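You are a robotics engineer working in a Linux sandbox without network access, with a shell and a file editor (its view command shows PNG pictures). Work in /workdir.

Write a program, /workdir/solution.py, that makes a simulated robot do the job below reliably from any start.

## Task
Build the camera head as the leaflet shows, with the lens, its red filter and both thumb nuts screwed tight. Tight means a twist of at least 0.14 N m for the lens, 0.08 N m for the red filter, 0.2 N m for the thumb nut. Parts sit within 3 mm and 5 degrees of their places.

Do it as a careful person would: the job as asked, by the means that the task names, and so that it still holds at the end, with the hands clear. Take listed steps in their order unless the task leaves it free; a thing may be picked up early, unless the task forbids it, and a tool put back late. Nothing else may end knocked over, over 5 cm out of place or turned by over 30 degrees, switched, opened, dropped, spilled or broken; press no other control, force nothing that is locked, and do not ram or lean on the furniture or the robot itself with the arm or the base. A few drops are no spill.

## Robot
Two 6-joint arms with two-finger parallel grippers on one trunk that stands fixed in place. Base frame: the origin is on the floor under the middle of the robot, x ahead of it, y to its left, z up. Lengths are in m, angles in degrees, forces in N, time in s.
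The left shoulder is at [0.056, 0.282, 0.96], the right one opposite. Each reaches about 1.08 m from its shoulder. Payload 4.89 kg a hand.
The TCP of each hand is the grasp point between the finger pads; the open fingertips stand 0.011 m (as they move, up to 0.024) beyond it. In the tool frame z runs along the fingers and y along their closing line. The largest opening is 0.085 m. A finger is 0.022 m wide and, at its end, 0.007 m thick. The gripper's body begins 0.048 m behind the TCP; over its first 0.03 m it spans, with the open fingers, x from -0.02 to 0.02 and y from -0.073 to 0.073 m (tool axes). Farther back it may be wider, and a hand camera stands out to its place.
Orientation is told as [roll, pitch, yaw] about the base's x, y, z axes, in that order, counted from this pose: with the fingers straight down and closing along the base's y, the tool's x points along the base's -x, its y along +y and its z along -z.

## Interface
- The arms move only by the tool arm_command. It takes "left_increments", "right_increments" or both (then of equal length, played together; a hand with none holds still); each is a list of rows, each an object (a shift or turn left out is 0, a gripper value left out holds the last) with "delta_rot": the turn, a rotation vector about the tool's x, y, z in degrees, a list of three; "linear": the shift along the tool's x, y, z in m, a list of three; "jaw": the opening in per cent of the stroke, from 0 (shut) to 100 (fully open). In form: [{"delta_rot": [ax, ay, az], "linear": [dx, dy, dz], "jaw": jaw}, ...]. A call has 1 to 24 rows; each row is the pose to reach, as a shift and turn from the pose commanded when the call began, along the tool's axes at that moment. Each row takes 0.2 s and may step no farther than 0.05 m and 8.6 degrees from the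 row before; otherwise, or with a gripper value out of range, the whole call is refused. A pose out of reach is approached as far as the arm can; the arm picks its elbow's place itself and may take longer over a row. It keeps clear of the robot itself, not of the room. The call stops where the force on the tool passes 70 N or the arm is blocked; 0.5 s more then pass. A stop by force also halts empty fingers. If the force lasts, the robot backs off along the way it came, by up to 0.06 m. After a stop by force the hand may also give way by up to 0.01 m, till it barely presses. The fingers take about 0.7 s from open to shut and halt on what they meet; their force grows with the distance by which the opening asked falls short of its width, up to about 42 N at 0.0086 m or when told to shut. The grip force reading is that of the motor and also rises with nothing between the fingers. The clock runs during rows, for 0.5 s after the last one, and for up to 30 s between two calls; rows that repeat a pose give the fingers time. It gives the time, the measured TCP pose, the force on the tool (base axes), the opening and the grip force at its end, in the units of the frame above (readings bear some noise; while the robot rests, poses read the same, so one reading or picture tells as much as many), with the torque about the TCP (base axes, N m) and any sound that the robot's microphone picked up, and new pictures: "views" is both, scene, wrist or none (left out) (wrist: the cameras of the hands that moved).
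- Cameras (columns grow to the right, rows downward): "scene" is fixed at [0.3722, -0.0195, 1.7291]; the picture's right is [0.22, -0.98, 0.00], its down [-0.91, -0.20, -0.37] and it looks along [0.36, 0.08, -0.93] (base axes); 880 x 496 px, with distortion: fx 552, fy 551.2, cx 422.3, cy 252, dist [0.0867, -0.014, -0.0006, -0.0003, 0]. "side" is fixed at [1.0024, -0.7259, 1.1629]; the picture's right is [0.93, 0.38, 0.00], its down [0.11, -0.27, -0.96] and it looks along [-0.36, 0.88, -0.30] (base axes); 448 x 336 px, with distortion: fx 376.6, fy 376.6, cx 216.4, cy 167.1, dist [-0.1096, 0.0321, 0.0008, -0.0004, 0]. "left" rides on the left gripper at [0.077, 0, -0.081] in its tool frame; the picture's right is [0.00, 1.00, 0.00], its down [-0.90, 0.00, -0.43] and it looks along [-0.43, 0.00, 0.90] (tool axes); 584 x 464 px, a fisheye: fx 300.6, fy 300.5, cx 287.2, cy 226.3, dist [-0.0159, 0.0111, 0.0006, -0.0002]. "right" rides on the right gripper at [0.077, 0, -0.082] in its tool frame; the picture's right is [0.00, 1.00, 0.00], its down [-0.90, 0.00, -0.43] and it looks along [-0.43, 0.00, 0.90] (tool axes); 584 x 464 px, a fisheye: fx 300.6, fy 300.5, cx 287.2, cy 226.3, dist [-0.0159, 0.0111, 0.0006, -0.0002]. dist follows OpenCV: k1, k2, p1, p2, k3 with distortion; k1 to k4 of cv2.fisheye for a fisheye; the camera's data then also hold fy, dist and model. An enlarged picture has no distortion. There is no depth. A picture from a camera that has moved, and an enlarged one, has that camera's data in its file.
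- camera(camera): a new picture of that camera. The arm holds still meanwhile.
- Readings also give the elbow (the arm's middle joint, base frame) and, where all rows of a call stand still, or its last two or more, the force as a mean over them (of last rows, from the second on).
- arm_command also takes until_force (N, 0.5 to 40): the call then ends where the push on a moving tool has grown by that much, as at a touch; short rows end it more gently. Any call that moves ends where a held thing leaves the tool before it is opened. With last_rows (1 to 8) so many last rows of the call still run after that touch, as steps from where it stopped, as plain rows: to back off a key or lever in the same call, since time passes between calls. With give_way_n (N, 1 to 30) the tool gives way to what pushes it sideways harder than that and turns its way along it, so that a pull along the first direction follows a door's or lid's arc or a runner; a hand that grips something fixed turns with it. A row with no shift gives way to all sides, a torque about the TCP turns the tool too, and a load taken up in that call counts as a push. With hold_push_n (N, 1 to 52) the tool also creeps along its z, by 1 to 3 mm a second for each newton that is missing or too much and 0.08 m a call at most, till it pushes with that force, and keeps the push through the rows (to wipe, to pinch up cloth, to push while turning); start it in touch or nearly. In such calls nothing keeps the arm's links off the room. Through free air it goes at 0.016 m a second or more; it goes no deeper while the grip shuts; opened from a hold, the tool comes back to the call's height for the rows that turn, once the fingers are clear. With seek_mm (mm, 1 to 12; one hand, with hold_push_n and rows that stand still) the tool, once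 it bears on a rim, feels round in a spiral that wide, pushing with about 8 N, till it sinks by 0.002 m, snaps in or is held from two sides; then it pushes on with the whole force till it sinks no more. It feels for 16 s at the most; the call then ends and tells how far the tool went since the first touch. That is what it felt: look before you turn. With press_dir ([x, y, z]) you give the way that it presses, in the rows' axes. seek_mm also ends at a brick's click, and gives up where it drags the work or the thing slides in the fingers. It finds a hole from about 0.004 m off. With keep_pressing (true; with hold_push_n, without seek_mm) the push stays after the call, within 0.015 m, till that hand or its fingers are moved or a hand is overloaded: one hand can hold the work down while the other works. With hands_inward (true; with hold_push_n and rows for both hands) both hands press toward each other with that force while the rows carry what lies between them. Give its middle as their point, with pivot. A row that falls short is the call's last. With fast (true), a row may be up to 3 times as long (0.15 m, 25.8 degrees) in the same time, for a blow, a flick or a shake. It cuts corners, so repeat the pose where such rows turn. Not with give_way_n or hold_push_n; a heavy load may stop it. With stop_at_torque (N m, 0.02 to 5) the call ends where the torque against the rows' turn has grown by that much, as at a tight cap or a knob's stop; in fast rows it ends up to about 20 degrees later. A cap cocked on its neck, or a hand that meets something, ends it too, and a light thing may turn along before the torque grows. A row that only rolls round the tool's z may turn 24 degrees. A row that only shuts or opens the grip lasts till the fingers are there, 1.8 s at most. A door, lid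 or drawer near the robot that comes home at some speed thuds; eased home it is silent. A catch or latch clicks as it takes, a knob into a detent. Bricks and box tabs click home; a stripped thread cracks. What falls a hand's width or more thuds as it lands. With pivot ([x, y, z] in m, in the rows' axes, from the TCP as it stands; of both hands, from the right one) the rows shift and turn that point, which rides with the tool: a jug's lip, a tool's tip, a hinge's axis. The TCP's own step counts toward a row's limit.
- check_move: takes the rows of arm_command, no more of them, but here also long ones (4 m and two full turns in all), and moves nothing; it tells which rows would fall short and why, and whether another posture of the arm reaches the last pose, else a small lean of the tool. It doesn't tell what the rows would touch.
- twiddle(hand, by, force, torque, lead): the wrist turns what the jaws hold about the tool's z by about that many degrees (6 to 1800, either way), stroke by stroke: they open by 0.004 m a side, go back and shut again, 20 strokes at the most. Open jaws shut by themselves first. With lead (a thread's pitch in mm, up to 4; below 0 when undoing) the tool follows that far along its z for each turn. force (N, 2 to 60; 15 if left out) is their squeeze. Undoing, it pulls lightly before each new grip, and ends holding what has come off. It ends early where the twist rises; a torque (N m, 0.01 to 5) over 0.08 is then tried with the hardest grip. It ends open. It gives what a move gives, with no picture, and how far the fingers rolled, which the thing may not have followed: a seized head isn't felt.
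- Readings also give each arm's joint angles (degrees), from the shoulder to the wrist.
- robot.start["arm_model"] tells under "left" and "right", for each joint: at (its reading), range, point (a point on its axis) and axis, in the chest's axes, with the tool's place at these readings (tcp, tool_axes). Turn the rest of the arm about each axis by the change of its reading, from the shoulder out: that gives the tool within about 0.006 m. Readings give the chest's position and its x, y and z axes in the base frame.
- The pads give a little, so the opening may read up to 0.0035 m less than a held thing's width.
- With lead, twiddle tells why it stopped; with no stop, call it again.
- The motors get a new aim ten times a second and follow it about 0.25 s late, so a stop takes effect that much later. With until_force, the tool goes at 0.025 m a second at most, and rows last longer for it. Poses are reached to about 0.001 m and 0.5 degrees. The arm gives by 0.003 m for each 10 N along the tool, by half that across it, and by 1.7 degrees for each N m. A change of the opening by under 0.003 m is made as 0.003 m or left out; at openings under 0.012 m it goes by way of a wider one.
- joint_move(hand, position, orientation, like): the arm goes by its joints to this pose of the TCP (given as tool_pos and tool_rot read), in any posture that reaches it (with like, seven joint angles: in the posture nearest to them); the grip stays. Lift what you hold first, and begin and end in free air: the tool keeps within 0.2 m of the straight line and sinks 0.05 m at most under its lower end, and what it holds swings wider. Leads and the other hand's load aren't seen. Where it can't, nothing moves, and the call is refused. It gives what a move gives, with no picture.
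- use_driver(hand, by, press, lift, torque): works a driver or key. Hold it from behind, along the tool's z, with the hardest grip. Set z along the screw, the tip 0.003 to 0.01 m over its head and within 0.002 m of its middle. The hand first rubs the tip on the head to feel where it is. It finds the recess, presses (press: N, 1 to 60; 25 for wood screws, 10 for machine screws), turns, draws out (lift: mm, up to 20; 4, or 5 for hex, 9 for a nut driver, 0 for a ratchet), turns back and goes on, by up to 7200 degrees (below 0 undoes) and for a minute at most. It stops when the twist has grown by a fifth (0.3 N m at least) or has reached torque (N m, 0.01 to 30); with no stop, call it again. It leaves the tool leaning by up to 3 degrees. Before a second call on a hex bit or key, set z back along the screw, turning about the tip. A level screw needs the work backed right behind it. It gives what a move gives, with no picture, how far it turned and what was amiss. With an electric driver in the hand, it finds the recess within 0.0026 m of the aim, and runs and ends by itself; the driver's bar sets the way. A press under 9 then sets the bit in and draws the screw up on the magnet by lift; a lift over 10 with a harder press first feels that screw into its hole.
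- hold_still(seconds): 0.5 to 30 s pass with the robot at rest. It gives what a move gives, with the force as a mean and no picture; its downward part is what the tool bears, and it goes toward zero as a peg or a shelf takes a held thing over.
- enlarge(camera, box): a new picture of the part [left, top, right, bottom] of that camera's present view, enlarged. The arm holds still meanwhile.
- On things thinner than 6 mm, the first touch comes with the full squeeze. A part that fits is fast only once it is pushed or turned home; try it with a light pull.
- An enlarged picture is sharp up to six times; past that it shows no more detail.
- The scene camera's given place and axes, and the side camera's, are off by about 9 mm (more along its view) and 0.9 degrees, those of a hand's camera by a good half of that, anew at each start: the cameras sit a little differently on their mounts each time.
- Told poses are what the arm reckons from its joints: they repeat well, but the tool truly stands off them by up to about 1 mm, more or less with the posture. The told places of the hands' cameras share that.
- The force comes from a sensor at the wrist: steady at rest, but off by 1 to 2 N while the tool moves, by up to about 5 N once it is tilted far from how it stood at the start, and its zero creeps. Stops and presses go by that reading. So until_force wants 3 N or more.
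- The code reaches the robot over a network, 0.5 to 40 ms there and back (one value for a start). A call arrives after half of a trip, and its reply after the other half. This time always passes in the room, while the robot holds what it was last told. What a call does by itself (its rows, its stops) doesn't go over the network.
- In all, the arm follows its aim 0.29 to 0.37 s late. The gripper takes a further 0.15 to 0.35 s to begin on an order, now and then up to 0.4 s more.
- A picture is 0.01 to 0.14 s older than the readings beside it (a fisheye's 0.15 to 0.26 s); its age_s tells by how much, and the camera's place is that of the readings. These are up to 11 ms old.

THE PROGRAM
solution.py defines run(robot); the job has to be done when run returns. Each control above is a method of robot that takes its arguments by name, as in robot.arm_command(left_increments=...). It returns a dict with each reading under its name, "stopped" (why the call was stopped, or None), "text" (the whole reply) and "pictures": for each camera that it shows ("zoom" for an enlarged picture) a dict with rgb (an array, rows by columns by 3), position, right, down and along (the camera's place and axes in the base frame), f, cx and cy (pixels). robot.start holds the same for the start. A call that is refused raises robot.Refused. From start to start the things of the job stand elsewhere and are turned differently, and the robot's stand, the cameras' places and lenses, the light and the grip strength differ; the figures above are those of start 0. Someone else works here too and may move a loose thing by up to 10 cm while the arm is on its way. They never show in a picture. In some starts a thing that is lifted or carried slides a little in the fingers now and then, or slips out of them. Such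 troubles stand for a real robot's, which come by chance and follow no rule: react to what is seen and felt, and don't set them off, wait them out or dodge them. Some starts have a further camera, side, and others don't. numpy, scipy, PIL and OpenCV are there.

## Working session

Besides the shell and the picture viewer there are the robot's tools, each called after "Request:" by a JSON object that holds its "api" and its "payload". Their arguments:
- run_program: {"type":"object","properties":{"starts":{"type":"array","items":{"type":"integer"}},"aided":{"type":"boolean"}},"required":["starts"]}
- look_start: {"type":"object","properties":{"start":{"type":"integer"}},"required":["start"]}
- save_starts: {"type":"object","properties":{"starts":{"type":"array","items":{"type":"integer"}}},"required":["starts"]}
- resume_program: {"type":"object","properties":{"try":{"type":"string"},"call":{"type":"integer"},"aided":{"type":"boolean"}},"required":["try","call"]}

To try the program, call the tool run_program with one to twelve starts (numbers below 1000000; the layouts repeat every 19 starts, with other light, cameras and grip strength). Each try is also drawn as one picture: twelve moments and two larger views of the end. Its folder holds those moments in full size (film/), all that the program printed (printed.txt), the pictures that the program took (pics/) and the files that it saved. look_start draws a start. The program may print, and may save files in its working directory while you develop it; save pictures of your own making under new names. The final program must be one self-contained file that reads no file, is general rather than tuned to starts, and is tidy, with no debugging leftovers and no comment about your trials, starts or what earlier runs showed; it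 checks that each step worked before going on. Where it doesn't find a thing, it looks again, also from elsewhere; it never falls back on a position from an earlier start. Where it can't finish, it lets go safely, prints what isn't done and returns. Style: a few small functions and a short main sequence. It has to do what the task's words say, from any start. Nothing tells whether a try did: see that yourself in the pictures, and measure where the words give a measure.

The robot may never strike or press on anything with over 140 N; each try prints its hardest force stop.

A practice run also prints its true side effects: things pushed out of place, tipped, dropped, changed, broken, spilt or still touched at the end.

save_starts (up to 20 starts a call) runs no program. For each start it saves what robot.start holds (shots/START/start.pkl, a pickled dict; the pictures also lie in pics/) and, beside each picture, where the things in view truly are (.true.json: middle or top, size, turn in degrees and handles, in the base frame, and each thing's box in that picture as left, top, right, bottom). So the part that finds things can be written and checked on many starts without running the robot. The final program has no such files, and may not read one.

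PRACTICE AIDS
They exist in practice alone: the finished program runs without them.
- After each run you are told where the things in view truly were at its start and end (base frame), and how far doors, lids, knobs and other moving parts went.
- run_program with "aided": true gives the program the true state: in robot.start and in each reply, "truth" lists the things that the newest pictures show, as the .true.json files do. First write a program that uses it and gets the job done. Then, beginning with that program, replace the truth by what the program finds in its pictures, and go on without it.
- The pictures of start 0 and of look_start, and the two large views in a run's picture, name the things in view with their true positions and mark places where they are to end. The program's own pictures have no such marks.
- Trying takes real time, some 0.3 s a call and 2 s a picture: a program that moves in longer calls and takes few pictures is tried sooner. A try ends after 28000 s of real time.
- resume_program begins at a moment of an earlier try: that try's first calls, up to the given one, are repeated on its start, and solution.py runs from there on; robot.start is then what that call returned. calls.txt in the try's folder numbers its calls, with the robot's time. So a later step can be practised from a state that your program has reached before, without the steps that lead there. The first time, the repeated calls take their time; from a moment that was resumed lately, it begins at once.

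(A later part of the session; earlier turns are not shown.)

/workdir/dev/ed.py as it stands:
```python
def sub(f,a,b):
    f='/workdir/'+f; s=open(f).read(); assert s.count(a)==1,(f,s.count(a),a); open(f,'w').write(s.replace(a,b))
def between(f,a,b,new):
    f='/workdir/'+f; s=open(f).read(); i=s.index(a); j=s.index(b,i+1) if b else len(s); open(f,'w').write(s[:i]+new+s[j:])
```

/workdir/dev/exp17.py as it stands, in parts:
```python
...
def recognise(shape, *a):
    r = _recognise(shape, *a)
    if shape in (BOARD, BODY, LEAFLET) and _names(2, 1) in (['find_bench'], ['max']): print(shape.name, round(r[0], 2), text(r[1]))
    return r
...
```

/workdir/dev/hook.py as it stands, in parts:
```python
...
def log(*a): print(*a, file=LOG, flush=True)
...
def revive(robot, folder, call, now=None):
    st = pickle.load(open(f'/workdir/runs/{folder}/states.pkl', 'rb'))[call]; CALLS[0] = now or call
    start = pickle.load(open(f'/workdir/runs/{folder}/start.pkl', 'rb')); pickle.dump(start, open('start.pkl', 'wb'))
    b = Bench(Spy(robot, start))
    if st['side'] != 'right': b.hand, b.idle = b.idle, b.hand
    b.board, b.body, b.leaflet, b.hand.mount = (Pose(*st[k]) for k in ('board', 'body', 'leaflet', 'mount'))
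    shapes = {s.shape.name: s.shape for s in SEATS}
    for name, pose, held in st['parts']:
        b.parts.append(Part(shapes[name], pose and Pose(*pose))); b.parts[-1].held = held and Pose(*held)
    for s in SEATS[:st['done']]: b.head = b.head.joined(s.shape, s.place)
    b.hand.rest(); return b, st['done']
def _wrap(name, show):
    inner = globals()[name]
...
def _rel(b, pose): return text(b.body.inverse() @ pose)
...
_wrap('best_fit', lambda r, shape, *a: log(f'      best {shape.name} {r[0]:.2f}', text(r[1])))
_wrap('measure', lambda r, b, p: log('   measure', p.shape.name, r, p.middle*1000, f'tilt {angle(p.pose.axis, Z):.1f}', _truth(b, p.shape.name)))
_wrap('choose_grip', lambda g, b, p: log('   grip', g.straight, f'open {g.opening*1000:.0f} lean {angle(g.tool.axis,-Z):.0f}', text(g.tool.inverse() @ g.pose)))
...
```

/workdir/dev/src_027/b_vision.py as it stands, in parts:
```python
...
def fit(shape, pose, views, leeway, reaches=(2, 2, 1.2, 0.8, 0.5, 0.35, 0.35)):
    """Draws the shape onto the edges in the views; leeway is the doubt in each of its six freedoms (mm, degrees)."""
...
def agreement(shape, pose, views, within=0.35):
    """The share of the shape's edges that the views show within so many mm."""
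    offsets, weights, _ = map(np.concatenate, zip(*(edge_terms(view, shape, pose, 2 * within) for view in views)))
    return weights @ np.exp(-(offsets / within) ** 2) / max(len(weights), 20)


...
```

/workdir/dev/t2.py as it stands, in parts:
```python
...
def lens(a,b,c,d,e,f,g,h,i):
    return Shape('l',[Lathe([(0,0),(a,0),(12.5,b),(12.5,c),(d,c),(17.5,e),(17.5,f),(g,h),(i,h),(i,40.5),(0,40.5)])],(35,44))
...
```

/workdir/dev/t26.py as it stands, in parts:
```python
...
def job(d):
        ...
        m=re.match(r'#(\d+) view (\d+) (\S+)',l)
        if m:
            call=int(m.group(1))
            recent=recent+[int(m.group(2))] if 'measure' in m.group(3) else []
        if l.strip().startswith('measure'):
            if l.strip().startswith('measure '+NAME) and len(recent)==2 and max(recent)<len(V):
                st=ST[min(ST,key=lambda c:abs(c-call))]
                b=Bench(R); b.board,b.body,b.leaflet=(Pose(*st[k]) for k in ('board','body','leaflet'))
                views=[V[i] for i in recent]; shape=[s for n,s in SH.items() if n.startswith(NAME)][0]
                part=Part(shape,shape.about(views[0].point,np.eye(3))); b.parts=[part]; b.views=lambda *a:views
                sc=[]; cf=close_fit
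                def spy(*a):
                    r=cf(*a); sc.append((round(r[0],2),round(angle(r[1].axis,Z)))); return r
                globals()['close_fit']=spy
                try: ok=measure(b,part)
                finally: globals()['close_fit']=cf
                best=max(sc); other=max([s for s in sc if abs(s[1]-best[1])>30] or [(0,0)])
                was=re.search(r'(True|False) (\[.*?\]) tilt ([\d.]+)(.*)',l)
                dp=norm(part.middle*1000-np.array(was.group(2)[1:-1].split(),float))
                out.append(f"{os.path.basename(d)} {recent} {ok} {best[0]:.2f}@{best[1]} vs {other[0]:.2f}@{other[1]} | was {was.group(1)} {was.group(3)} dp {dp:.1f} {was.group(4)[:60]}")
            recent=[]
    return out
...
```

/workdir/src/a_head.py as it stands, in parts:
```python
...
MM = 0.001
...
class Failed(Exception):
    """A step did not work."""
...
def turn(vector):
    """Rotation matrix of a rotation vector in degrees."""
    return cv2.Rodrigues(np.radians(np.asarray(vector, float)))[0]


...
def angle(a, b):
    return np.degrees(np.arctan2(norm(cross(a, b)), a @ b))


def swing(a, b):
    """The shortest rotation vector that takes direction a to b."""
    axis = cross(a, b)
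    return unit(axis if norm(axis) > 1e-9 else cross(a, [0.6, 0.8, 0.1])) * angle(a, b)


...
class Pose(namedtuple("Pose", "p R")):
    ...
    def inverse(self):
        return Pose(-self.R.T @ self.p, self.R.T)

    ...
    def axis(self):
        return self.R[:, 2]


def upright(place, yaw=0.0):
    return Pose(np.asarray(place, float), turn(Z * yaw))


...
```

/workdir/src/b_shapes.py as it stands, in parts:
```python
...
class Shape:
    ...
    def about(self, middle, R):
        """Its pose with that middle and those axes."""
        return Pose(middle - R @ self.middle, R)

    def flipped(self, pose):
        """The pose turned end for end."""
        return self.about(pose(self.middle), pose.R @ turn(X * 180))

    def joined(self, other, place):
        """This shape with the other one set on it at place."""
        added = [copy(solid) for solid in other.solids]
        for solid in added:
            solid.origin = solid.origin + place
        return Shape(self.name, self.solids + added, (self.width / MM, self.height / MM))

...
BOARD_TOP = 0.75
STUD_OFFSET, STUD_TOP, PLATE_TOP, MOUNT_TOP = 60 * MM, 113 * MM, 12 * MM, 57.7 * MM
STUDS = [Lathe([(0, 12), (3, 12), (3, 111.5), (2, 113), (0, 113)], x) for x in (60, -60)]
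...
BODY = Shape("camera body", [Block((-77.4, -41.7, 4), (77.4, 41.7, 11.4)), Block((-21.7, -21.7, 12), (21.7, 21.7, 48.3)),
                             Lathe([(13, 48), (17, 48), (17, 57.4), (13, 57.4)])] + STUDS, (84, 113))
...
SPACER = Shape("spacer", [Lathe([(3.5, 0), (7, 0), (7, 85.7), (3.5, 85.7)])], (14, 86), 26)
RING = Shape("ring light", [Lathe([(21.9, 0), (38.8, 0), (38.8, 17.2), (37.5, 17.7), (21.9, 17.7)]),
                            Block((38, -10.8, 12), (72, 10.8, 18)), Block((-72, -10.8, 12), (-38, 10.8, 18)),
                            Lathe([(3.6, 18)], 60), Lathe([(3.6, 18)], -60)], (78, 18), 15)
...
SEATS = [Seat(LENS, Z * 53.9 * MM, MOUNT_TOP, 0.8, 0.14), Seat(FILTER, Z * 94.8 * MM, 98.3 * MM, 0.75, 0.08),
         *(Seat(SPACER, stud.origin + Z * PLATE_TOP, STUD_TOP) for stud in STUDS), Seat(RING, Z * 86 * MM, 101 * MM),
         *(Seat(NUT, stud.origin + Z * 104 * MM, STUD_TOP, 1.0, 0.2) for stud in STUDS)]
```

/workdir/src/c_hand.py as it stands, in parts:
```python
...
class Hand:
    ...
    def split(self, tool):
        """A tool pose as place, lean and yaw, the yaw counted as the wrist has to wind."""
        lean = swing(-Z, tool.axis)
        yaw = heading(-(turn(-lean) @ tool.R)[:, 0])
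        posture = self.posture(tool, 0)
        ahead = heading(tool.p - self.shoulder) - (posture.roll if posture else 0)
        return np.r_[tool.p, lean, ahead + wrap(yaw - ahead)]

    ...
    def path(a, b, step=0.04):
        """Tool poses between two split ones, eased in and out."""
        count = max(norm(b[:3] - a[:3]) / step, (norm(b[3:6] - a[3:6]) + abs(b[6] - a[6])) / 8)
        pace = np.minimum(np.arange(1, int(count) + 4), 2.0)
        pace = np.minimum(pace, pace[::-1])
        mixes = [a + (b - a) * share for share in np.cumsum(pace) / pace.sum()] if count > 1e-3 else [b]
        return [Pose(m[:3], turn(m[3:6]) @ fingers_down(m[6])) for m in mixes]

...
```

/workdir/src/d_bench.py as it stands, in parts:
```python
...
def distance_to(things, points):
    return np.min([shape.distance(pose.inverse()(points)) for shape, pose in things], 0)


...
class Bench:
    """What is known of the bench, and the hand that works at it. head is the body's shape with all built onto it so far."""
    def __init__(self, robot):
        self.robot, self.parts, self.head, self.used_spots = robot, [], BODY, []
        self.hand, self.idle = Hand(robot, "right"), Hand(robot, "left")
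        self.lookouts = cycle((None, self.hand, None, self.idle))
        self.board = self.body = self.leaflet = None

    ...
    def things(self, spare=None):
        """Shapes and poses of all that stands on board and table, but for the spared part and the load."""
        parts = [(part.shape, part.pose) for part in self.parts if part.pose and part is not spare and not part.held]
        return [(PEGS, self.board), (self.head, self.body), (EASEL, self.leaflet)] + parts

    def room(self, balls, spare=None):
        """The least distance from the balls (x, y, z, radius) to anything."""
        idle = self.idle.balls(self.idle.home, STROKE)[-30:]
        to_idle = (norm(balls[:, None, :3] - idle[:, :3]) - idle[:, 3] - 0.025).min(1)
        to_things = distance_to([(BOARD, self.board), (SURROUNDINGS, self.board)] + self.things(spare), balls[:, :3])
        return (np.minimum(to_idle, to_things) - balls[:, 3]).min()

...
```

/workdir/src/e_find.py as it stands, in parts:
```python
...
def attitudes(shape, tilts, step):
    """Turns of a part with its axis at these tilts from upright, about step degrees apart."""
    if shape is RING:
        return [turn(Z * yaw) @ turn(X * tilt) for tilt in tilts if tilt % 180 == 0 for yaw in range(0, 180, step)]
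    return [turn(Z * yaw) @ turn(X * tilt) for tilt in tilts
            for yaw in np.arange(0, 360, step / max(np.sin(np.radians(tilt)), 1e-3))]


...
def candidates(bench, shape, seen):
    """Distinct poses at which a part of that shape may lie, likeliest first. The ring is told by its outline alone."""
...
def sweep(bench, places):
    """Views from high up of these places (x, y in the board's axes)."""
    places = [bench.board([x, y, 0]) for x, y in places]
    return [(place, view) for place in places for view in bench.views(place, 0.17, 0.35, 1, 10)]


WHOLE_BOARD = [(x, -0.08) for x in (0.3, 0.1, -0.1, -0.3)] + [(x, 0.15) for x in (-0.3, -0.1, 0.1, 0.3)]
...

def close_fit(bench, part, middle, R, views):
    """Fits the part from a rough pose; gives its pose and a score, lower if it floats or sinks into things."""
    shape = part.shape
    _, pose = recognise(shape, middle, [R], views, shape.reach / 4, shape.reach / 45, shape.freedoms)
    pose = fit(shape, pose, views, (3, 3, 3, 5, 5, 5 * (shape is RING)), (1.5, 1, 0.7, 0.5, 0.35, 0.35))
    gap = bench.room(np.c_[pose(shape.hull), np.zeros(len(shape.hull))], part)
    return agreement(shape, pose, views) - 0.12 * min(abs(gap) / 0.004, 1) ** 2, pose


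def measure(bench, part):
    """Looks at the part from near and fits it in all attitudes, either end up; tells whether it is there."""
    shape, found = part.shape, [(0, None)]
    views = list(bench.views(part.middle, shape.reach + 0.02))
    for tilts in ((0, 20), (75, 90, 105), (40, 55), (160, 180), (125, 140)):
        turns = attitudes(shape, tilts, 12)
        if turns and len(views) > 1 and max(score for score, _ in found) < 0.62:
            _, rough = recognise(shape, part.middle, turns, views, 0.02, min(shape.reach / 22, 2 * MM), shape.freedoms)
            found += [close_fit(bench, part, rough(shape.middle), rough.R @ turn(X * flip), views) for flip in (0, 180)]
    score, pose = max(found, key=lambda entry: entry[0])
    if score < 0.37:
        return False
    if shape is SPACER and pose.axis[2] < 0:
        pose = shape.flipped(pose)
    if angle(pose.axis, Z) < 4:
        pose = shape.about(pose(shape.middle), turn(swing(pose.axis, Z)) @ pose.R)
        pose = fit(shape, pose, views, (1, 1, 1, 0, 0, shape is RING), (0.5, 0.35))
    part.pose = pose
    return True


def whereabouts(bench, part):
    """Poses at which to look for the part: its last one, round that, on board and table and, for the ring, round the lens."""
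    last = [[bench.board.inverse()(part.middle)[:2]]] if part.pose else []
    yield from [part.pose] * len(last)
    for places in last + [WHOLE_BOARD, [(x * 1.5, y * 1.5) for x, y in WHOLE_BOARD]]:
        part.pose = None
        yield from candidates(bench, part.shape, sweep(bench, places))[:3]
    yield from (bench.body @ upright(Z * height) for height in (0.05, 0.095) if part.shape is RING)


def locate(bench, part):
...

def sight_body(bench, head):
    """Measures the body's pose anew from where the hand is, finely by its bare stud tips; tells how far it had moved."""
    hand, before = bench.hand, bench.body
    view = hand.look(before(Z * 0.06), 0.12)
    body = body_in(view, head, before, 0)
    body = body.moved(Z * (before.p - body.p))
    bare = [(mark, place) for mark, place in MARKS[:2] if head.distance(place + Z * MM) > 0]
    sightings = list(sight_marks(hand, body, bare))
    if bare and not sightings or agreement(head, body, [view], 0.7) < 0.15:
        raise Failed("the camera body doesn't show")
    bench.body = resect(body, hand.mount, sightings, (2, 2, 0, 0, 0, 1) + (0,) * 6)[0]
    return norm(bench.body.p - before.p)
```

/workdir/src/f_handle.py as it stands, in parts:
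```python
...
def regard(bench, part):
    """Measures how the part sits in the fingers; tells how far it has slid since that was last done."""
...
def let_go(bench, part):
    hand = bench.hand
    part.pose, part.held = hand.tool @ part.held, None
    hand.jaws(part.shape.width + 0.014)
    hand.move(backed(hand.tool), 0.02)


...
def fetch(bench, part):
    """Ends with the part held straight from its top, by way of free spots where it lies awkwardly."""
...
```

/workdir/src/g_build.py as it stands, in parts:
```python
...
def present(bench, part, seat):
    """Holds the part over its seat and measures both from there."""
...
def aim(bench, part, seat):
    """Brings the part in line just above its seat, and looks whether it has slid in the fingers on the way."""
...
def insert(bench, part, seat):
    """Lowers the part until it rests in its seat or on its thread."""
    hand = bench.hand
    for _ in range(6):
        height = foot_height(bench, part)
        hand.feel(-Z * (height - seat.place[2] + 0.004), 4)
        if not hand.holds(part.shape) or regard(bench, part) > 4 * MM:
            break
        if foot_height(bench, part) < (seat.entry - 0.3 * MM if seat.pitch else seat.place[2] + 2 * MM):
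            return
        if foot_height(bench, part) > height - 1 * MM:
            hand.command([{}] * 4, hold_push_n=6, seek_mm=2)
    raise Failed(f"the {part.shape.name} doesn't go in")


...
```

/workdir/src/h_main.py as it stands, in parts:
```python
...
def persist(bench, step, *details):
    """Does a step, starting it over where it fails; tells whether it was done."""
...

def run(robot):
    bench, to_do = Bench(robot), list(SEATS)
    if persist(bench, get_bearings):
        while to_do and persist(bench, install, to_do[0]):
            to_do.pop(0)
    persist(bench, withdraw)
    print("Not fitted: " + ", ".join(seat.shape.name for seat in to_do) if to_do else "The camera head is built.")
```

```bash
cd /workdir && python3 - <<'E'
import sys; sys.path.insert(0,'dev')
from ed import *
sub('src/e_find.py','''round that, on board and table and, for the ring, round the lens."""''','''round that, on board and table, and fallen onto the head."""''')
sub('src/e_find.py','''    yield from (bench.body @ upright(Z * height) for height in (0.05, 0.095) if part.shape is RING)
''','''    seat = bench.to_do[0]
    for height in [seat.entry - 0.002] + [BLOCK_TOP] * (part.shape is RING):
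        yield bench.body @ upright([*seat.place[:2], height])
''')
sub('src/b_shapes.py','STUD_OFFSET, STUD_TOP, PLATE_TOP, MOUNT_TOP = 60 * MM, 113 * MM, 12 * MM, 57.7 * MM','STUD_OFFSET, STUD_TOP, PLATE_TOP, BLOCK_TOP, MOUNT_TOP = 60 * MM, 113 * MM, 12 * MM, 48.3 * MM, 57.7 * MM')
sub('src/d_bench.py','''        self.robot, self.parts, self.head, self.used_spots = robot, [], BODY, []
''','''        self.robot, self.to_do, self.head, self.parts, self.used_spots = robot, list(SEATS), BODY, [], []
''')
between('src/h_main.py','def run(',None,'''def run(robot):
    bench = Bench(robot)
    if persist(bench, get_bearings):
        while bench.to_do and persist(bench, install, bench.to_do[0]):
            bench.to_do.pop(0)
    persist(bench, withdraw)
    missing = ", ".join(seat.shape.name for seat in bench.to_do)
    print(f"Not fitted: {missing}" if missing else "The camera head is built.")
''')
sub('dev/hook.py',"b.head = b.head.joined(s.shape, s.place)\n","b.head = b.head.joined(s.shape, s.place)\n    b.to_do = SEATS[st['done']:]\n")
E
cat > dev/exp21.py <<'E'


def perch(b, seat, part):
    keep = part.pose; part.pose = b.body @ upright([*seat.place[:2], seat.entry - .002])
    r = measure(b, part); print('perch', part.shape.name, r, _rel(b, part.pose))
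    if not r or keep: part.pose = keep
def trial(b, seat):
    part = next(part for part in b.parts if part.shape is seat.shape)
    perch(b, seat, part)
    fetch(b, part); present(b, part, seat); aim(b, part, seat)
    let_go(b, part); part.pose = None
    perch(b, seat, part)
def run(robot):
    b = Bench(robot); persist(b, get_bearings)
    while b.to_do:
        if len(b.to_do) not in (1, 4): persist(b, trial, b.to_do[0])
        if not persist(b, install, b.to_do[0]): break
        b.to_do.pop(0)
    persist(b, withdraw); print(len(b.to_do), 'left')
E
bash dev/mk.sh dev/hook.py dev/exp21.py
```

```text
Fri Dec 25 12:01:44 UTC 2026
```

Request:
{"api": "run_program", "payload": {"starts": [3,9], "aided": true}}

```text
start 3: the program ran to its end; ended at 1240 s after 396 calls; force stops 0; side effects: none; picture: runs/039_start3/film.png
truly, at the start (base frame, m): camera body middle [0.741, -0.115, 0.806], turned -45.0 degrees; ring light middle [0.629, -0.249, 0.759], turned 95.0 degrees; spacer middle [0.652, 0.036, 0.793], turned -45.0 degrees; spacer middle [0.602, 0.085, 0.793], turned -45.0 degrees; lens middle [0.834, -0.194, 0.768], turned 134.0 degrees; red filter middle [0.739, 0.058, 0.753], turned -147.0 degrees; thumb nut middle [0.968, -0.287, 0.757], turned -137.0 degrees; thumb nut middle [0.798, -0.31, 0.757], turned 105.0 degrees; camera kit board middle [0.71, -0.147, 0.754], turned -45.0 degrees
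truly, at the end (base frame, m): camera body middle [0.74, -0.116, 0.806], turned -45.0 degrees; ring light middle [0.629, -0.249, 0.759], turned 95.0 degrees; spacer middle [0.782, -0.158, 0.805], turned -40.0 degrees; spacer middle [0.602, 0.085, 0.793], turned -45.0 degrees; lens middle [0.74, -0.116, 0.826], turned 37.0 degrees; red filter middle [0.74, -0.116, 0.851], turned -106.0 degrees; thumb nut middle [0.968, -0.287, 0.757], turned -137.0 degrees; thumb nut middle [0.798, -0.31, 0.757], turned 105.0 degrees
perch lens False [ 0.   0.  55.7] axis [-0.   0.  57.3] yaw -0.00
perch lens True [-0.38 -0.44 57.48] axis [-0.  -0.  57.3] yaw 44.74
done lens 470.7
perch red filter True [-0.5  -0.68 86.06] axis [ 1.55  3.87 57.14] yaw 45.19
perch red filter True [-0.12  0.08 97.58] axis [ 0.  -0.  57.3] yaw 45.12
done red filter 778.8
perch spacer True [ 71.13 -44.55   5.78] axis [-0.73 57.18  3.6 ] yaw 0.88
perch spacer False [ 60.   0. 111.] axis [-0.  -0.  57.3] yaw -0.00
install: no clear grip on the spacer
install: no clear grip on the spacer
install: no clear grip on the spacer
install: no clear grip on the spacer
install: no clear grip on the spacer
install: no clear grip on the spacer
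install: no clear grip on the spacer
install: no clear grip on the spacer
5 left

start 9: the program ran to its end; ended at 2105 s after 763 calls; force stops 0; side effects: none; picture: runs/039_start9/film.png
truly, at the start (base frame, m): camera body middle [0.724, 0.052, 0.806], turned -47.0 degrees; ring light middle [0.913, -0.091, 0.759], turned 5.0 degrees; spacer middle [0.641, 0.207, 0.793], turned -47.0 degrees; spacer middle [0.594, 0.258, 0.793], turned -47.0 degrees; lens middle [0.552, 0.335, 0.764], turned 140.0 degrees; red filter middle [0.567, 0.084, 0.756], turned -47.0 degrees; thumb nut middle [0.515, -0.021, 0.757], turned 107.0 degrees; thumb nut middle [0.822, -0.279, 0.757], turned 36.0 degrees; leaflet middle [0.835, 0.29, 0.873], turned -45.0 degrees; camera kit board middle [0.691, 0.021, 0.754], turned -47.0 degrees
truly, at the end (base frame, m): camera body middle [0.724, 0.046, 0.806], turned -47.0 degrees; ring light middle [0.724, 0.046, 0.845], turned -47.0 degrees; spacer middle [0.764, 0.003, 0.805], turned 4.0 degrees; spacer middle [0.682, 0.09, 0.805], turned -37.0 degrees; lens middle [0.724, 0.046, 0.826], turned -36.0 degrees; red filter middle [0.724, 0.046, 0.851], turned -20.0 degrees; thumb nut middle [0.765, 0.003, 0.861], turned 121.0 degrees; thumb nut middle [0.682, 0.09, 0.861], turned 62.0 degrees
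perch lens False [ 0.   0.  55.7] axis [ 0.   0.  57.3] yaw 0.00
perch lens True [ 0.04 -0.1  57.24] axis [ 0.  -0.  57.3] yaw 47.13
done lens 485.4
perch red filter True [-0.17  0.06 85.67] axis [ 0.  -0.  57.3] yaw 151.33
perch red filter True [ 0.08  0.05 97.37] axis [-0.  -0.  57.3] yaw 46.39
done red filter 736.2
perch spacer True [ 70.16 -46.7    9.31] axis [ 0.13 57.29  0.75] yaw 179.87
perch spacer True [ 69.79 -46.58   8.72] axis [ 0.32 57.23  2.76] yaw -179.98
done spacer 956.6
install: the spacer doesn't go in
done spacer 1159.8
perch ring light False [ 0.  0. 99.] axis [ 0.   0.  57.3] yaw -0.00
trial: the ring light has been moved
perch ring light False [ 0.  0. 99.] axis [ 0.   0.  57.3] yaw -0.00
perch ring light True [ 0.25  0.29 85.64] axis [ 0.  -0.  57.3] yaw -179.78
done ring light 1370.7
perch thumb nut False [ 60.   0. 111.] axis [-0.  -0.  57.3] yaw 0.00
perch thumb nut True [ 59.73  -0.09 110.07] axis [ 0.   0.  57.3] yaw 46.37
done thumb nut 1773.2
done thumb nut 2090.2
0 left
```

```bash
cd /workdir && bash dev/lg2.sh 039_start3 039_start9 | cut -c1-700
```

```text
=== 039_start3
 board 0.81 0.61@0 0.61@0 M:ring; 0.80@0 0.44@180 M:thum; 0.85@0 0.45@180 M:thum; 0.74@34 M:red; 0.73@90 M:lens; @ 64 t 128.6
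 M:lens NO; 0.67@90 M:lens; GF/l30/o49 b0.86 h(-30.9 -0.3 31.6|50 0)~0.4 down 0.78@0 M:lens; GT/l0/o49 b0.79 h(-0.3 -0.2 50.5|-0 -0)~1.1 b0.78 h(-0.3 -0.2 50.5|-0 -0)~0.0 0.83@1 M:lens; 0.84@0 M:lens; GT/l0/o49 b0.79 h(-0.4 -0.3 50.2|0 0)~0.6 b0.77 h(-0.4 -0.2 50.1|0 -0)~0.1 fg25 b0.79 h(-0.4 -0.3 50.1|0 0)~0.1 in(-0.4 -0.5 56.9) T0.1:360 T0.1:360 T0.1:360 T0.1:302! T0.2:0! b0.87 ok+0.0 @ 170 t 470.7
 M:red; 0.71@34 M:red; GF/l4/o50 b0.83 h(9.7 -0.3 27.2|-29 0)~1.3 down 0.77@2 0.42@168 M:red; GT/l0/o50 b0.80 h(-1.0 -0.1 27.5|1 -1)~1.4 b0.82 h(-0.9 -0.1 27.5|0 -1)~0.2 0.79@2 0.44@175 M:red; 0.80@2 0.45@174 M:red; GT/l0/o50 b0.82 h(0.2 -0.2 27.9|0 -0)~0.8 b0.84 h(0.3 -0.2 27.7|-0 0)~0.2 fg26 b0.83 h(0.3 -0.2 27.8|-0 0)~0.0 in(-0.2 0.1 96.8) T0.1:360 T0.1:360 T0.1:302! T0.14:0! b0.90 ok-0.3 @ 284 t 778.8
 0.44@94 0.42@86 M:spac; 0.75@0 0.75@180 M:spac; GT/l0/o28 b0.87 h(-0.0 -0.2 84.0|0 0)~0.5 b0.89 h(0.0 -0.2 84.0|0 0)~0.1 M:spac NO; 0.74@0 0.73@180 M:spac; 
   !! ('no clear grip on the spacer',) ['choose_grip', 'fetch', 'install']
   0.75@0 0.75@180 M:spac; 
   !! ('no clear grip on the spacer',) ['choose_grip', 'fetch', 'install']
   0.75@0 0.74@180 M:spac; 
   !! ('no clear grip on the spacer',) ['choose_grip', 'fetch', 'install']
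   0.76@0 0.76@180 M:spac; 
   !! ('no clear grip on the spacer',) ['choose_grip', 'fetch', 'install']
   0.77@0 0.77@180 M:spac; 
   !! ('no clear grip on the spacer',) ['choose_grip', 'fetch', 'install']
   0.76@0 0.76@180 M:spac; 
   !! ('no clear grip on the spacer',) ['choose_grip', 'fetch', 'install']
   0.74@0 0.74@180 M:spac; 
   !! ('no clear grip on the spacer',) ['choose_grip', 'fetch', 'install']
   0.76@0 0.76@180 M:spac; 
   !! ('no clear grip on the spacer',) ['choose_grip', 'fetch', 'install']
  
=== 039_start9
 board 0.82 0.63@0 M:ring; 0.88@1 0.48@180 M:thum; 0.87@0 0.47@180 M:thum; 0.79@2 0.42@175 M:red; 0.71@108 M:lens; @ 64 t 117.7
 M:lens NO; 0.67@108 M:lens; GF/l39/o49 b0.86 h(-33.8 -0.2 29.7|54 0)~0.3 down 0.78@0 M:lens; GT/l0/o49 b0.74 h(0.7 0.1 49.9|-0 -0)~0.2 b0.75 h(0.7 0.1 49.9|-0 -0)~0.1 0.82@0 M:lens; 0.80@0 M:lens; GT/l0/o49 b0.75 h(-0.3 -0.2 49.8|-0 0)~0.5 b0.75 h(-0.3 -0.1 49.8|-0 0)~0.1 fg38 b0.75 h(-0.3 -0.2 49.8|-0 0)~0.1 in(-0.1 0.1 57.0) T0.1:360 T0.1:360 T0.1:360 T0.1:292! T0.2:0! BODY1.6 b0.86 ok-0.0 @ 189 t 485.4
 0.41@3 0.40@4 M:red; 0.81@2 0.42@174 M:red; GT/l0/o50 b0.84 h(-0.0 -0.1 27.6|0 1)~0.8 b0.82 h(0.0 -0.2 27.6|-0 1)~0.1 0.80@1 0.44@176 M:red; 0.78@1 0.43@174 M:red; GT/l0/o50 b0.84 h(-0.9 -0.1 27.2|0 -0)~0.7 b0.82 h(-0.8 -0.0 27.1|0 -0)~0.2 fg38 b0.80 h(-0.8 -0.1 27.2|0 -0)~0.1 in(-0.3 0.5 96.9) T0.1:360 T0.1:360 T0.1:293! T0.14:0! BODY1.2 b0.91 ok-0.3 @ 277 t 736.2
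 0.43@89 0.43@91 0.43@91 0.43@89 M:spac; 0.79@0 0.79@180 M:spac; GT/l0/o28 b0.80 h(0.3 -0.1 82.9|0 0)~1.1 b0.81 h(0.3 -0.2 82.9|0 0)~0.1 0.43@87 0.43@93 M:spac; 0.45@4 0.44@177 0.71@0 M:spac; GF/l10/o28 b0.56 h(-12.6 -0.4 84.6|10 1)~1.1 down(no touch) 0.73@0 0.73@180 M:spac; GT/l0/o28 b0.82 h(0.3 -0.4 83.8|-0 1)~0.4 b0.82 h(0.3 -0.3 83.9|-0 1)~0.1 fg38 b0.82 h(0.4 -0.3 83.8|-0 0)~0.2 in(59.9 0.5 11.8) b0.87 ok-1.4 @ 385 t 956.6
 0.75@0 0.75@180 M:spac; GT/l0/o28 b0.86 h(0.2 0.3 84.0|-0 -0)~0.5 b0.85 h(0.3 0.1 83.9|-0 -0)~0.2 fg38 b0.85 h(0.3 0.1 84.0|-0 -0)~0.2 fg37 b0.85 h(0.4 0.1 84.0|-0 -0)~0.1 SEEK fg37 b0.78 h(-6.6 0.8 87.3|2 -1)~8.0 
   !! ("the spacer doesn't go in",) ['insert', 'install', 'persist']
   b0.79 h(-1.0 0.0 87.6|-2 -0)~5.7 down 0.76@0 0.76@180 M:spac; GT/l0/o28 b0.85 h(0.0 0.3 83.7|0 -0)~0.7 b0.85 h(0.0 0.1 83.7|0 -0)~0.2 fg38 b0.85 h(0.1 0.1 83.7|-0 -0)~0.2 fg38 b0.84 h(0.3 0.1 83.7|-0 -0)~0.2 SEEK fg38 b0.77 h(-0.2 0.1 84.3|-1 -0)~1.5 in(-60.4 0.7 11.0) b0.87 ok-0.9 @ 478 t 1159.8
 M:ring NO; 0.65@0 M:ring; GF/l10/o85 
   !! ('the ring light has been moved',) ['pick', 'fetch', 'trial']
   M:ring NO; M:ring NO; 0.61@0 0.61@0 M:ring; GT/l0/o85 b0.66 h(-0.1 -0.2 16.1|0 0)~1.4 b0.70 h(-0.0 -0.2 16.1|0 0)~0.1 0.62@0 0.62@0 M:ring; 0.64@0 M:ring; GT/l0/o85 b0.66 h(0.1 -0.1 16.5|0 -0)~0.6 b0.70 h(0.1 -0.1 16.5|0 -0)~0.2 fg38 b0.66 h(0.2 -0.1 16.4|0 -0)~0.4 in(0.8 0.5 85.7) b0.70 ok-0.2 @ 575 t 1370.7
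 M:thum NO; 0.90@1 0.46@180 M:thum; GT/l0/o39 b0.83 h(0.0 -0.1 28.3|-0 0)~0.4 b0.83 h(0.0 -0.1 28.2|0 0)~0.1 0.90@0 0.51@176 M:thum; 0.91@0 0.53@180 M:thum; GT/l0/o39 BODY2.9 b0.88 h(-0.3 -0.1 28.6|1 0)~1.1 b0.87 h(-0.3 -0.2 28.6|1 0)~0.1 fg38 b0.87 h(-0.1 -0.2 28.4|1 0)~0.2 in(60.0 -0.1 109.8) T0.1:360 T0.1:360 T0.1:360 T0.1:360 T0.1:360 T0.1:360 T0.1:0! T0.26:5! BODY1.3 b0.94 ok+0.1 @ 692 t 1773.2
 0.91@0 0.48@180 M:thum; GT/l0/o39 b0.87 h(0.8 -0.1 28.2|-0 -0)~1.0 b0.87 h(0.9 -0.0 28.1|-0 -1)~0.2 fg38 b0.87 h(0.9 -0.0 28.0|0 -0)~0.2 in(-60.1 0.2 109.8) T0.1:360 T0.1:360 T0.1:360 T0.1:360 T0.1:360 T0.1:360 T0.1:1! T0.26:5! b0.93 ok+0.1 @ 759 t 2090.2
```

```bash
cd /workdir && grep "measure spacer" runs/039_start3/log.txt | head -5 | cut -c1-220; grep "measure spacer" runs/039_start9/log.txt | head -8 | cut -c1-220; n=$(grep -n "installed spacer" runs/039_start9/log.txt | head -1 | cut -d: -f1); sed -n "$n,+150p" runs/039_start9/log.txt | grep -E "aim|insert|held|best|Failed" | cut -c1-250
```

```text
   measure spacer True [ 788.76 -166.83  757.89] tilt 86.4 [([0.652, 0.036, 0.793], 0, -45.0), ([0.602, 0.085, 0.793], 0, -45.0)]
   measure spacer True [652.19  36.03 791.75] tilt 0.0 [([0.652, 0.036, 0.793], 0, -45.0), ([0.602, 0.085, 0.793], 0, -45.0)]
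   measure spacer False [ 782.82 -158.13  903.41] tilt 0.0 [([0.782, -0.158, 0.805], 0, -40.0), ([0.602, 0.085, 0.793], 0, -45.0)]
   measure spacer True [602.4   85.56 791.82] tilt 0.0 [([0.782, -0.158, 0.805], 0, -40.0), ([0.602, 0.085, 0.793], 0, -45.0)]
   measure spacer True [602.35  85.22 792.24] tilt 0.0 [([0.782, -0.158, 0.805], 0, -40.0), ([0.602, 0.085, 0.793], 0, -45.0)]
   measure spacer True [767.83  -3.45 760.65] tilt 89.3 [([0.641, 0.207, 0.793], 0, -47.0), ([0.594, 0.258, 0.793], 0, -47.0)]
   measure spacer True [641.94 207.11 792.76] tilt 0.0 [([0.641, 0.207, 0.793], 0, -47.0), ([0.594, 0.258, 0.793], 0, -47.0)]
   measure spacer True [767.76  -3.46 761.57] tilt 87.2 [([0.763, 0.006, 0.805], 0, -15.0), ([0.594, 0.258, 0.793], 0, -47.0)]
   measure spacer True [763.83   6.1  792.67] tilt 0.0 [([0.763, 0.006, 0.805], 0, -15.0), ([0.594, 0.258, 0.793], 0, -47.0)]
   measure spacer True [ 678.08 -127.94  792.96] tilt 0.0 [([0.678, -0.128, 0.793], 0, -30.0), ([0.594, 0.258, 0.793], 0, -47.0)]
   measure spacer True [593.99 258.52 793.37] tilt 0.0 [([0.763, 0.006, 0.805], 0, 3.0), ([0.594, 0.258, 0.793], 0, -47.0)]
   measure spacer True [514.63 102.48 793.03] tilt 0.0 [([0.763, 0.006, 0.805], 0, 3.0), ([0.514, 0.102, 0.793], 0, -42.0)]
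      best spacer 0.86 [679.95  92.58 890.78] axis [ 0.1  -0.11 57.3 ] yaw 43.46
   held [ 0.25  0.32 84.02] axis [ -0.09  -0.49 -57.29] yaw 179.99 slid 0.47
#411 t1004.6 move<aim<install  p[680.9  93.5 974.6] r[-0.3, -0.1, 43.8] F[-0.1, -0.6, -0.6] M[0.07, -0.04, 0.0] w14.1 g38  
#412 t1006.3 move<settle<aim  p[680.   92.9 951.5] r[-0.3, -0.1, 43.3] F[1.1, 0.0, 0.5] M[0.0, 0.14, -0.01] w14.1 g37  
#413 t1008.0 settle<aim<install  p[680.4  92.2 951.4] r[-0.7, 0.0, 43.7] F[0.3, -0.4, -0.3] M[0.05, 0.01, -0.01] w14.1 g38  
#414 t1009.5 settle<aim<install  p[680.1  93.1 952.5] r[-0.7, 0.0, 43.7] F[0.9, -0.6, -0.3] M[0.08, 0.08, 0.0] w14.1 g38  
#415 t1011.0 settle<aim<install  p[680.2  93.1 952.4] r[-0.7, 0.0, 43.7] F[0.5, -0.9, 0.0] M[0.13, 0.04, -0.02] w14.1 g38  
#416 t1012.5 settle<aim<install  p[680.2  93.1 952.3] r[-0.7, 0.0, 43.7] F[0.8, -0.5, 0.3] M[0.06, 0.09, -0.01] w14.1 g38  
#417 view 126 regard<aim<install
      best spacer 0.85 [680.62  92.08 868.42] axis [-0.22  0.4  57.29] yaw 43.78
   held [ 0.29  0.15 83.89] axis [ -0.04  -0.36 -57.29] yaw 179.99 slid 0.22
#418 t1018.8 feel<insert<install {'until_force': 4} p[679.9  93.5 938.2] r[-0.7, 0.1, 43.7] F[0.9, -0.9, -0.5] M[0.14, 0.13, -0.02] w14.1 g38 row 5: TOUCH; cp now lies on the row's line, as far along as t 
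#419 view 127 regard<insert<install
      best spacer 0.85 [680.3   92.46 854.21] axis [-0.15  0.48 57.29] yaw 43.78
   held [ 0.29  0.11 84.  ] axis [ -0.12  -0.33 -57.29] yaw 179.99 slid 0.17
#420 t1024.8 feel<insert<install {'until_force': 4} p[679.9  93.5 938.2] r[-0.7, 0.0, 43.7] F[1.4, -0.6, -0.5] M[0.12, 0.13, -0.03] w14.1 g37 row 3: TOUCH; cp now lies on the row's line, as far along as t 
#421 view 128 regard<insert<install
      best spacer 0.85 [680.31  92.41 854.24] axis [-0.14  0.51 57.29] yaw 43.77
   held [ 0.42  0.1  83.97] axis [ -0.23  -0.33 -57.29] yaw 179.99 slid 0.14
#422 t1039.4 insert<install<persist {'hold_push_n': 6, 'seek_mm': 2} p[680.5  93.8 858.4] r[-0.7, 0.0, 43.7] F[1.2, 0.0, -0.4] M[0.01, 0.15, 0.0] w14.1 g38  {'the right tool went since the first touch': [0.0005, 0.0002, -0.0798]}
#423 t1041.0 feel<insert<install {'until_force': 4} p[680.4  93.8 846.2] r[-0.7, 0.0, 43.7] F[1.5, -0.6, 1.1] M[0.13, 0.16, -0.03] w14.1 g37 row 4: TOUCH; cp now lies on the row's line, as far along as t 
#424 view 129 regard<insert<install
      best spacer 0.78 [685.43  98.05 758.87] axis [-1.76 -1.47 57.25] yaw 43.79
   held [-6.61  0.77 87.33] axis [  2.32  -0.62 -57.25] yaw 180.00 slid 7.97
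   !! Failed ("the spacer doesn't go in",) ['insert', 'install', 'persist']
      best spacer 0.79 [513.6   99.91 796.1 ] axis [ 2.53  3.24 57.15] yaw 45.14
   held [-1.04  0.   87.63] axis [ -2.02  -0.05 -57.26] yaw 179.94 slid 5.69
      best spacer 0.85 [680.62  92.78 890.24] axis [ 0.27 -0.23 57.29] yaw 43.46
   held [ 0.02  0.28 83.66] axis [  0.2   -0.42 -57.29] yaw 179.99 slid 0.69
#459 t1113.3 move<aim<install  p[681.   93.2 974.6] r[-0.5, 0.3, 43.8] F[0.7, -0.9, -0.3] M[0.12, 0.07, -0.03] w13.7 g38  
#460 t1115.0 move<settle<aim  p[680.4  92.8 951.8] r[-0.6, -0.1, 43.8] F[1.5, -1.1, -0.4] M[0.17, 0.19, -0.03] w13.7 g38  
#461 t1116.7 settle<aim<install  p[680.6  92.8 950.7] r[0.0, 0.2, 43.2] F[0.6, 0.0, -0.2] M[0.02, 0.06, -0.02] w13.7 g38  
#462 t1118.4 settle<aim<install  p[680.6  93.2 951.8] r[-0.5, 0.3, 43.9] F[1.0, -0.6, -0.1] M[0.09, 0.1, -0.04] w13.7 g37  
#463 t1119.9 settle<aim<install  p[680.6  93.1 951.6] r[-0.5, 0.3, 43.8] F[1.2, -0.7, -0.7] M[0.12, 0.13, -0.02] w13.7 g38  
#464 view 138 regard<aim<install
      best spacer 0.85 [680.74  92.19 867.95] axis [-0.09  0.32 57.29] yaw 43.94
   held [ 0.02  0.12 83.66] axis [  0.2   -0.3  -57.29] yaw 179.99 slid 0.16
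#465 t1127.0 feel<insert<install {'until_force': 4} p[680.7  93.2 938. ] r[-0.5, 0.3, 43.8] F[1.7, -0.3, 1.1] M[0.13, 0.18, -0.01] w13.7 g38 row 5: TOUCH; cp now lies on the row's line, as far along as t 
#466 view 139 regard<insert<install
      best spacer 0.85 [680.77  92.27 854.26] axis [ 0.05  0.41 57.29] yaw 43.94
   held [ 0.14  0.12 83.74] axis [ -0.01  -0.31 -57.29] yaw 179.99 slid 0.21
#467 t1133.1 feel<insert<install {'until_force': 4} p[680.6  93.3 938. ] r[-0.5, 0.2, 43.8] F[1.6, -0.4, 1.2] M[0.14, 0.21, -0.02] w13.7 g38 row 3: TOUCH; cp now lies on the row's line, as far along as t 
#468 view 140 regard<insert<install
      best spacer 0.84 [680.62  92.25 854.36] axis [ 0.08  0.49 57.29] yaw 43.94
   held [ 0.31  0.09 83.65] axis [ -0.12  -0.28 -57.29] yaw 179.99 slid 0.20
#469 t1148.1 insert<install<persist {'hold_push_n': 6, 'seek_mm': 2} p[680.9  93.9 858.3] r[-0.4, 0.5, 43.9] F[0.7, 0.3, 0.3] M[-0.04, 0.07, 0.0] w13.7 g38  {'the right tool went since the first touch': [0.0002, 0.0007, -0.0797]}
#470 t1149.8 feel<insert<install {'until_force': 4} p[680.9  94.  846.1] r[-0.4, 0.5, 43.9] F[0.5, -0.4, 1.2] M[0.04, 0.08, -0.01] w13.7 g38 row 4: TOUCH; cp now lies on the row's line, as far along as t 
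#471 view 141 regard<insert<install
      best spacer 0.77 [680.91  93.1  761.78] axis [ 0.77  0.95 57.28] yaw 43.99
   held [-0.18  0.07 84.32] axis [ -0.67  -0.35 -57.29] yaw 179.99 slid 1.52
   inserted [-60.43   0.68  11.  ] axis [-0.06  1.17 57.28] yaw 90.30
== inserted at call 471 cpu 213
```

```bash
cd /workdir && python3 - <<'E'
import re,glob,collections
S=collections.defaultdict(list)
for f in sorted(glob.glob('runs/0[23]*/log.txt')):
    cur=[]
    for l in open(f):
        s=l.strip()
        if s.startswith('fit '): cur.append(float(s[4:8]))
        elif s.startswith('measure'):
            name=re.match(r'measure (.*?) (True|False)',s)
            if name.group(2)=='True': S[name.group(1)].append((max(cur or [0.39]),f.split('/')[1]))
            cur=[]
for k,v in S.items(): print(k,len(v),sorted(v)[:9])
E
```

```text
lens 115 [(0.39, '020_start0'), (0.39, '020_start0'), (0.39, '020_start0'), (0.39, '020_start0'), (0.39, '020_start12'), (0.39, '020_start12'), (0.39, '021_start58'), (0.39, '021_start58'), (0.39, '021_start60')]
red filter 90 [(0.39, '020_start0'), (0.39, '020_start12'), (0.39, '021_start58'), (0.39, '039_start3'), (0.41, '039_start9'), (0.59, '034_start12'), (0.6, '034_start2'), (0.61, '034_start2'), (0.63, '034_start2')]
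spacer 95 [(0.39, '020_start0'), (0.39, '020_start0'), (0.39, '020_start12'), (0.39, '020_start12'), (0.39, '021_start58'), (0.39, '021_start58'), (0.43, '039_start9'), (0.43, '039_start9'), (0.44, '039_start3')]
ring light 65 [(0.39, '020_start0'), (0.39, '020_start0'), (0.39, '020_start12'), (0.39, '020_start12'), (0.39, '021_start58'), (0.51, '027_start73'), (0.51, '038_start101'), (0.52, '031_start90'), (0.52, '031_start90')]
thumb nut 133 [(0.39, '020_start0'), (0.39, '020_start0'), (0.39, '020_start12'), (0.39, '020_start12'), (0.39, '020_start12'), (0.39, '021_start58'), (0.39, '021_start58'), (0.66, '034_start12'), (0.66, '034_start2')]
```

```bash
cd /workdir && python3 - <<'E'
import sys; sys.path.insert(0,'dev')
from ed import *
between('src/e_find.py','def close_fit(','def sight_body(','''def close_fit(bench, part, middle, R, views):
    """Fits the part from a rough pose; gives its pose and a score, lower if it floats or sinks, 0 inside the head or its twin."""
    shape = part.shape
    _, pose = recognise(shape, middle, [R], views, shape.reach / 4, shape.reach / 45, shape.freedoms)
    pose = fit(shape, pose, views, (3, 3, 3, 5, 5, 5 * (shape is RING)), (1.5, 1, 0.7, 0.5, 0.35, 0.35))
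    lookalikes = [thing for thing in bench.things(part) if thing[0] in (shape, bench.head)]
    if shape is not RING and distance_to(lookalikes, pose(shape.middle)) < -4.5 * MM:
        return 0, pose
    gap = bench.room(np.c_[pose(shape.hull), np.zeros(len(shape.hull))], part)
    return agreement(shape, pose, views) - 0.12 * min(abs(gap) / 0.004, 1) ** 2, pose


def measure(bench, part):
    """Looks at the part from near and fits it in all attitudes, either end up; gives the score of the best fit."""
    shape, found = part.shape, [(0, part.pose)]
    views = list(bench.views(part.middle, shape.reach + 0.02))
    for tilts in ((0, 20), (75, 90, 105), (40, 55), (160, 180), (125, 140)):
        turns = attitudes(shape, tilts, 12)
        if turns and len(views) > 1 and max(score for score, _ in found) < 0.62:
            _, rough = recognise(shape, part.middle, turns, views, 0.02, min(shape.reach / 22, 2 * MM), shape.freedoms)
            found += [close_fit(bench, part, rough(shape.middle), rough.R @ turn(X * flip), views) for flip in (0, 180)]
    score, pose = max(found, key=lambda entry: entry[0])
    if shape is SPACER and pose.axis[2] < 0:
        pose = shape.flipped(pose)
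    if score and angle(pose.axis, Z) < 4:
        pose = shape.about(pose(shape.middle), turn(swing(pose.axis, Z)) @ pose.R)
        pose = fit(shape, pose, views, (1, 1, 1, 0, 0, shape is RING), (0.5, 0.35))
    part.pose = pose
    return score


def whereabouts(bench, part):
    """Poses at which to look for the part: its last one, round that, on board and table, and fallen onto the head."""
    last, seat = [[bench.board.inverse()(part.middle)[:2]]] if part.pose else [], bench.to_do[0]
    yield from [part.pose] * len(last)
    for places in last + [WHOLE_BOARD, [(x * 1.5, y * 1.5) for x, y in WHOLE_BOARD]]:
        part.pose = None
        yield from candidates(bench, part.shape, sweep(bench, places))[:3]
    for place in [seat.place] + [Z * BLOCK_TOP] * (part.shape is RING):
        yield bench.body @ upright(place)


def locate(bench, part):
    """Measures the part wherever it is now; a poor likeness counts only once no good one has shown anywhere."""
    for least_score in (0.48, 0.37):
        for part.pose in whereabouts(bench, part):
            if measure(bench, part) > least_score:
                return
        part.pose = None
    raise Failed(f"the {part.shape.name} is nowhere to be seen")


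''')
sub('src/g_build.py','or regard(bench, part) > 4 * MM:','or part.shape is not SPACER and regard(bench, part) > 4 * MM:')
sub('dev/hook.py',"log('   measure', p.shape.name, r, p.middle","log('   measure', p.shape.name, r > .48, p.middle")
sub('dev/t26.py',"try: ok=measure(b,part)","try: ok=measure(b,part)>.48")
sub('dev/t26.py',"                views=[V[i]","                for s_ in SEATS[:st['done']]: b.head=b.head.joined(s_.shape,s_.place)\n                views=[V[i]")
E
python3 dev/t26.py lens '02*' '03*' > /tmp/l.txt; sort -k5 /tmp/l.txt | cut -c1-150 | head -24; python3 dev/t26.py red '039*' | cut -c1-150;  python3 dev/t26.py spac '039*' | cut -c1-150
```

```text
Still running in the background as job /tmp/bash_jobs.1000/d7b857cc22b2 (pid 9128).
```

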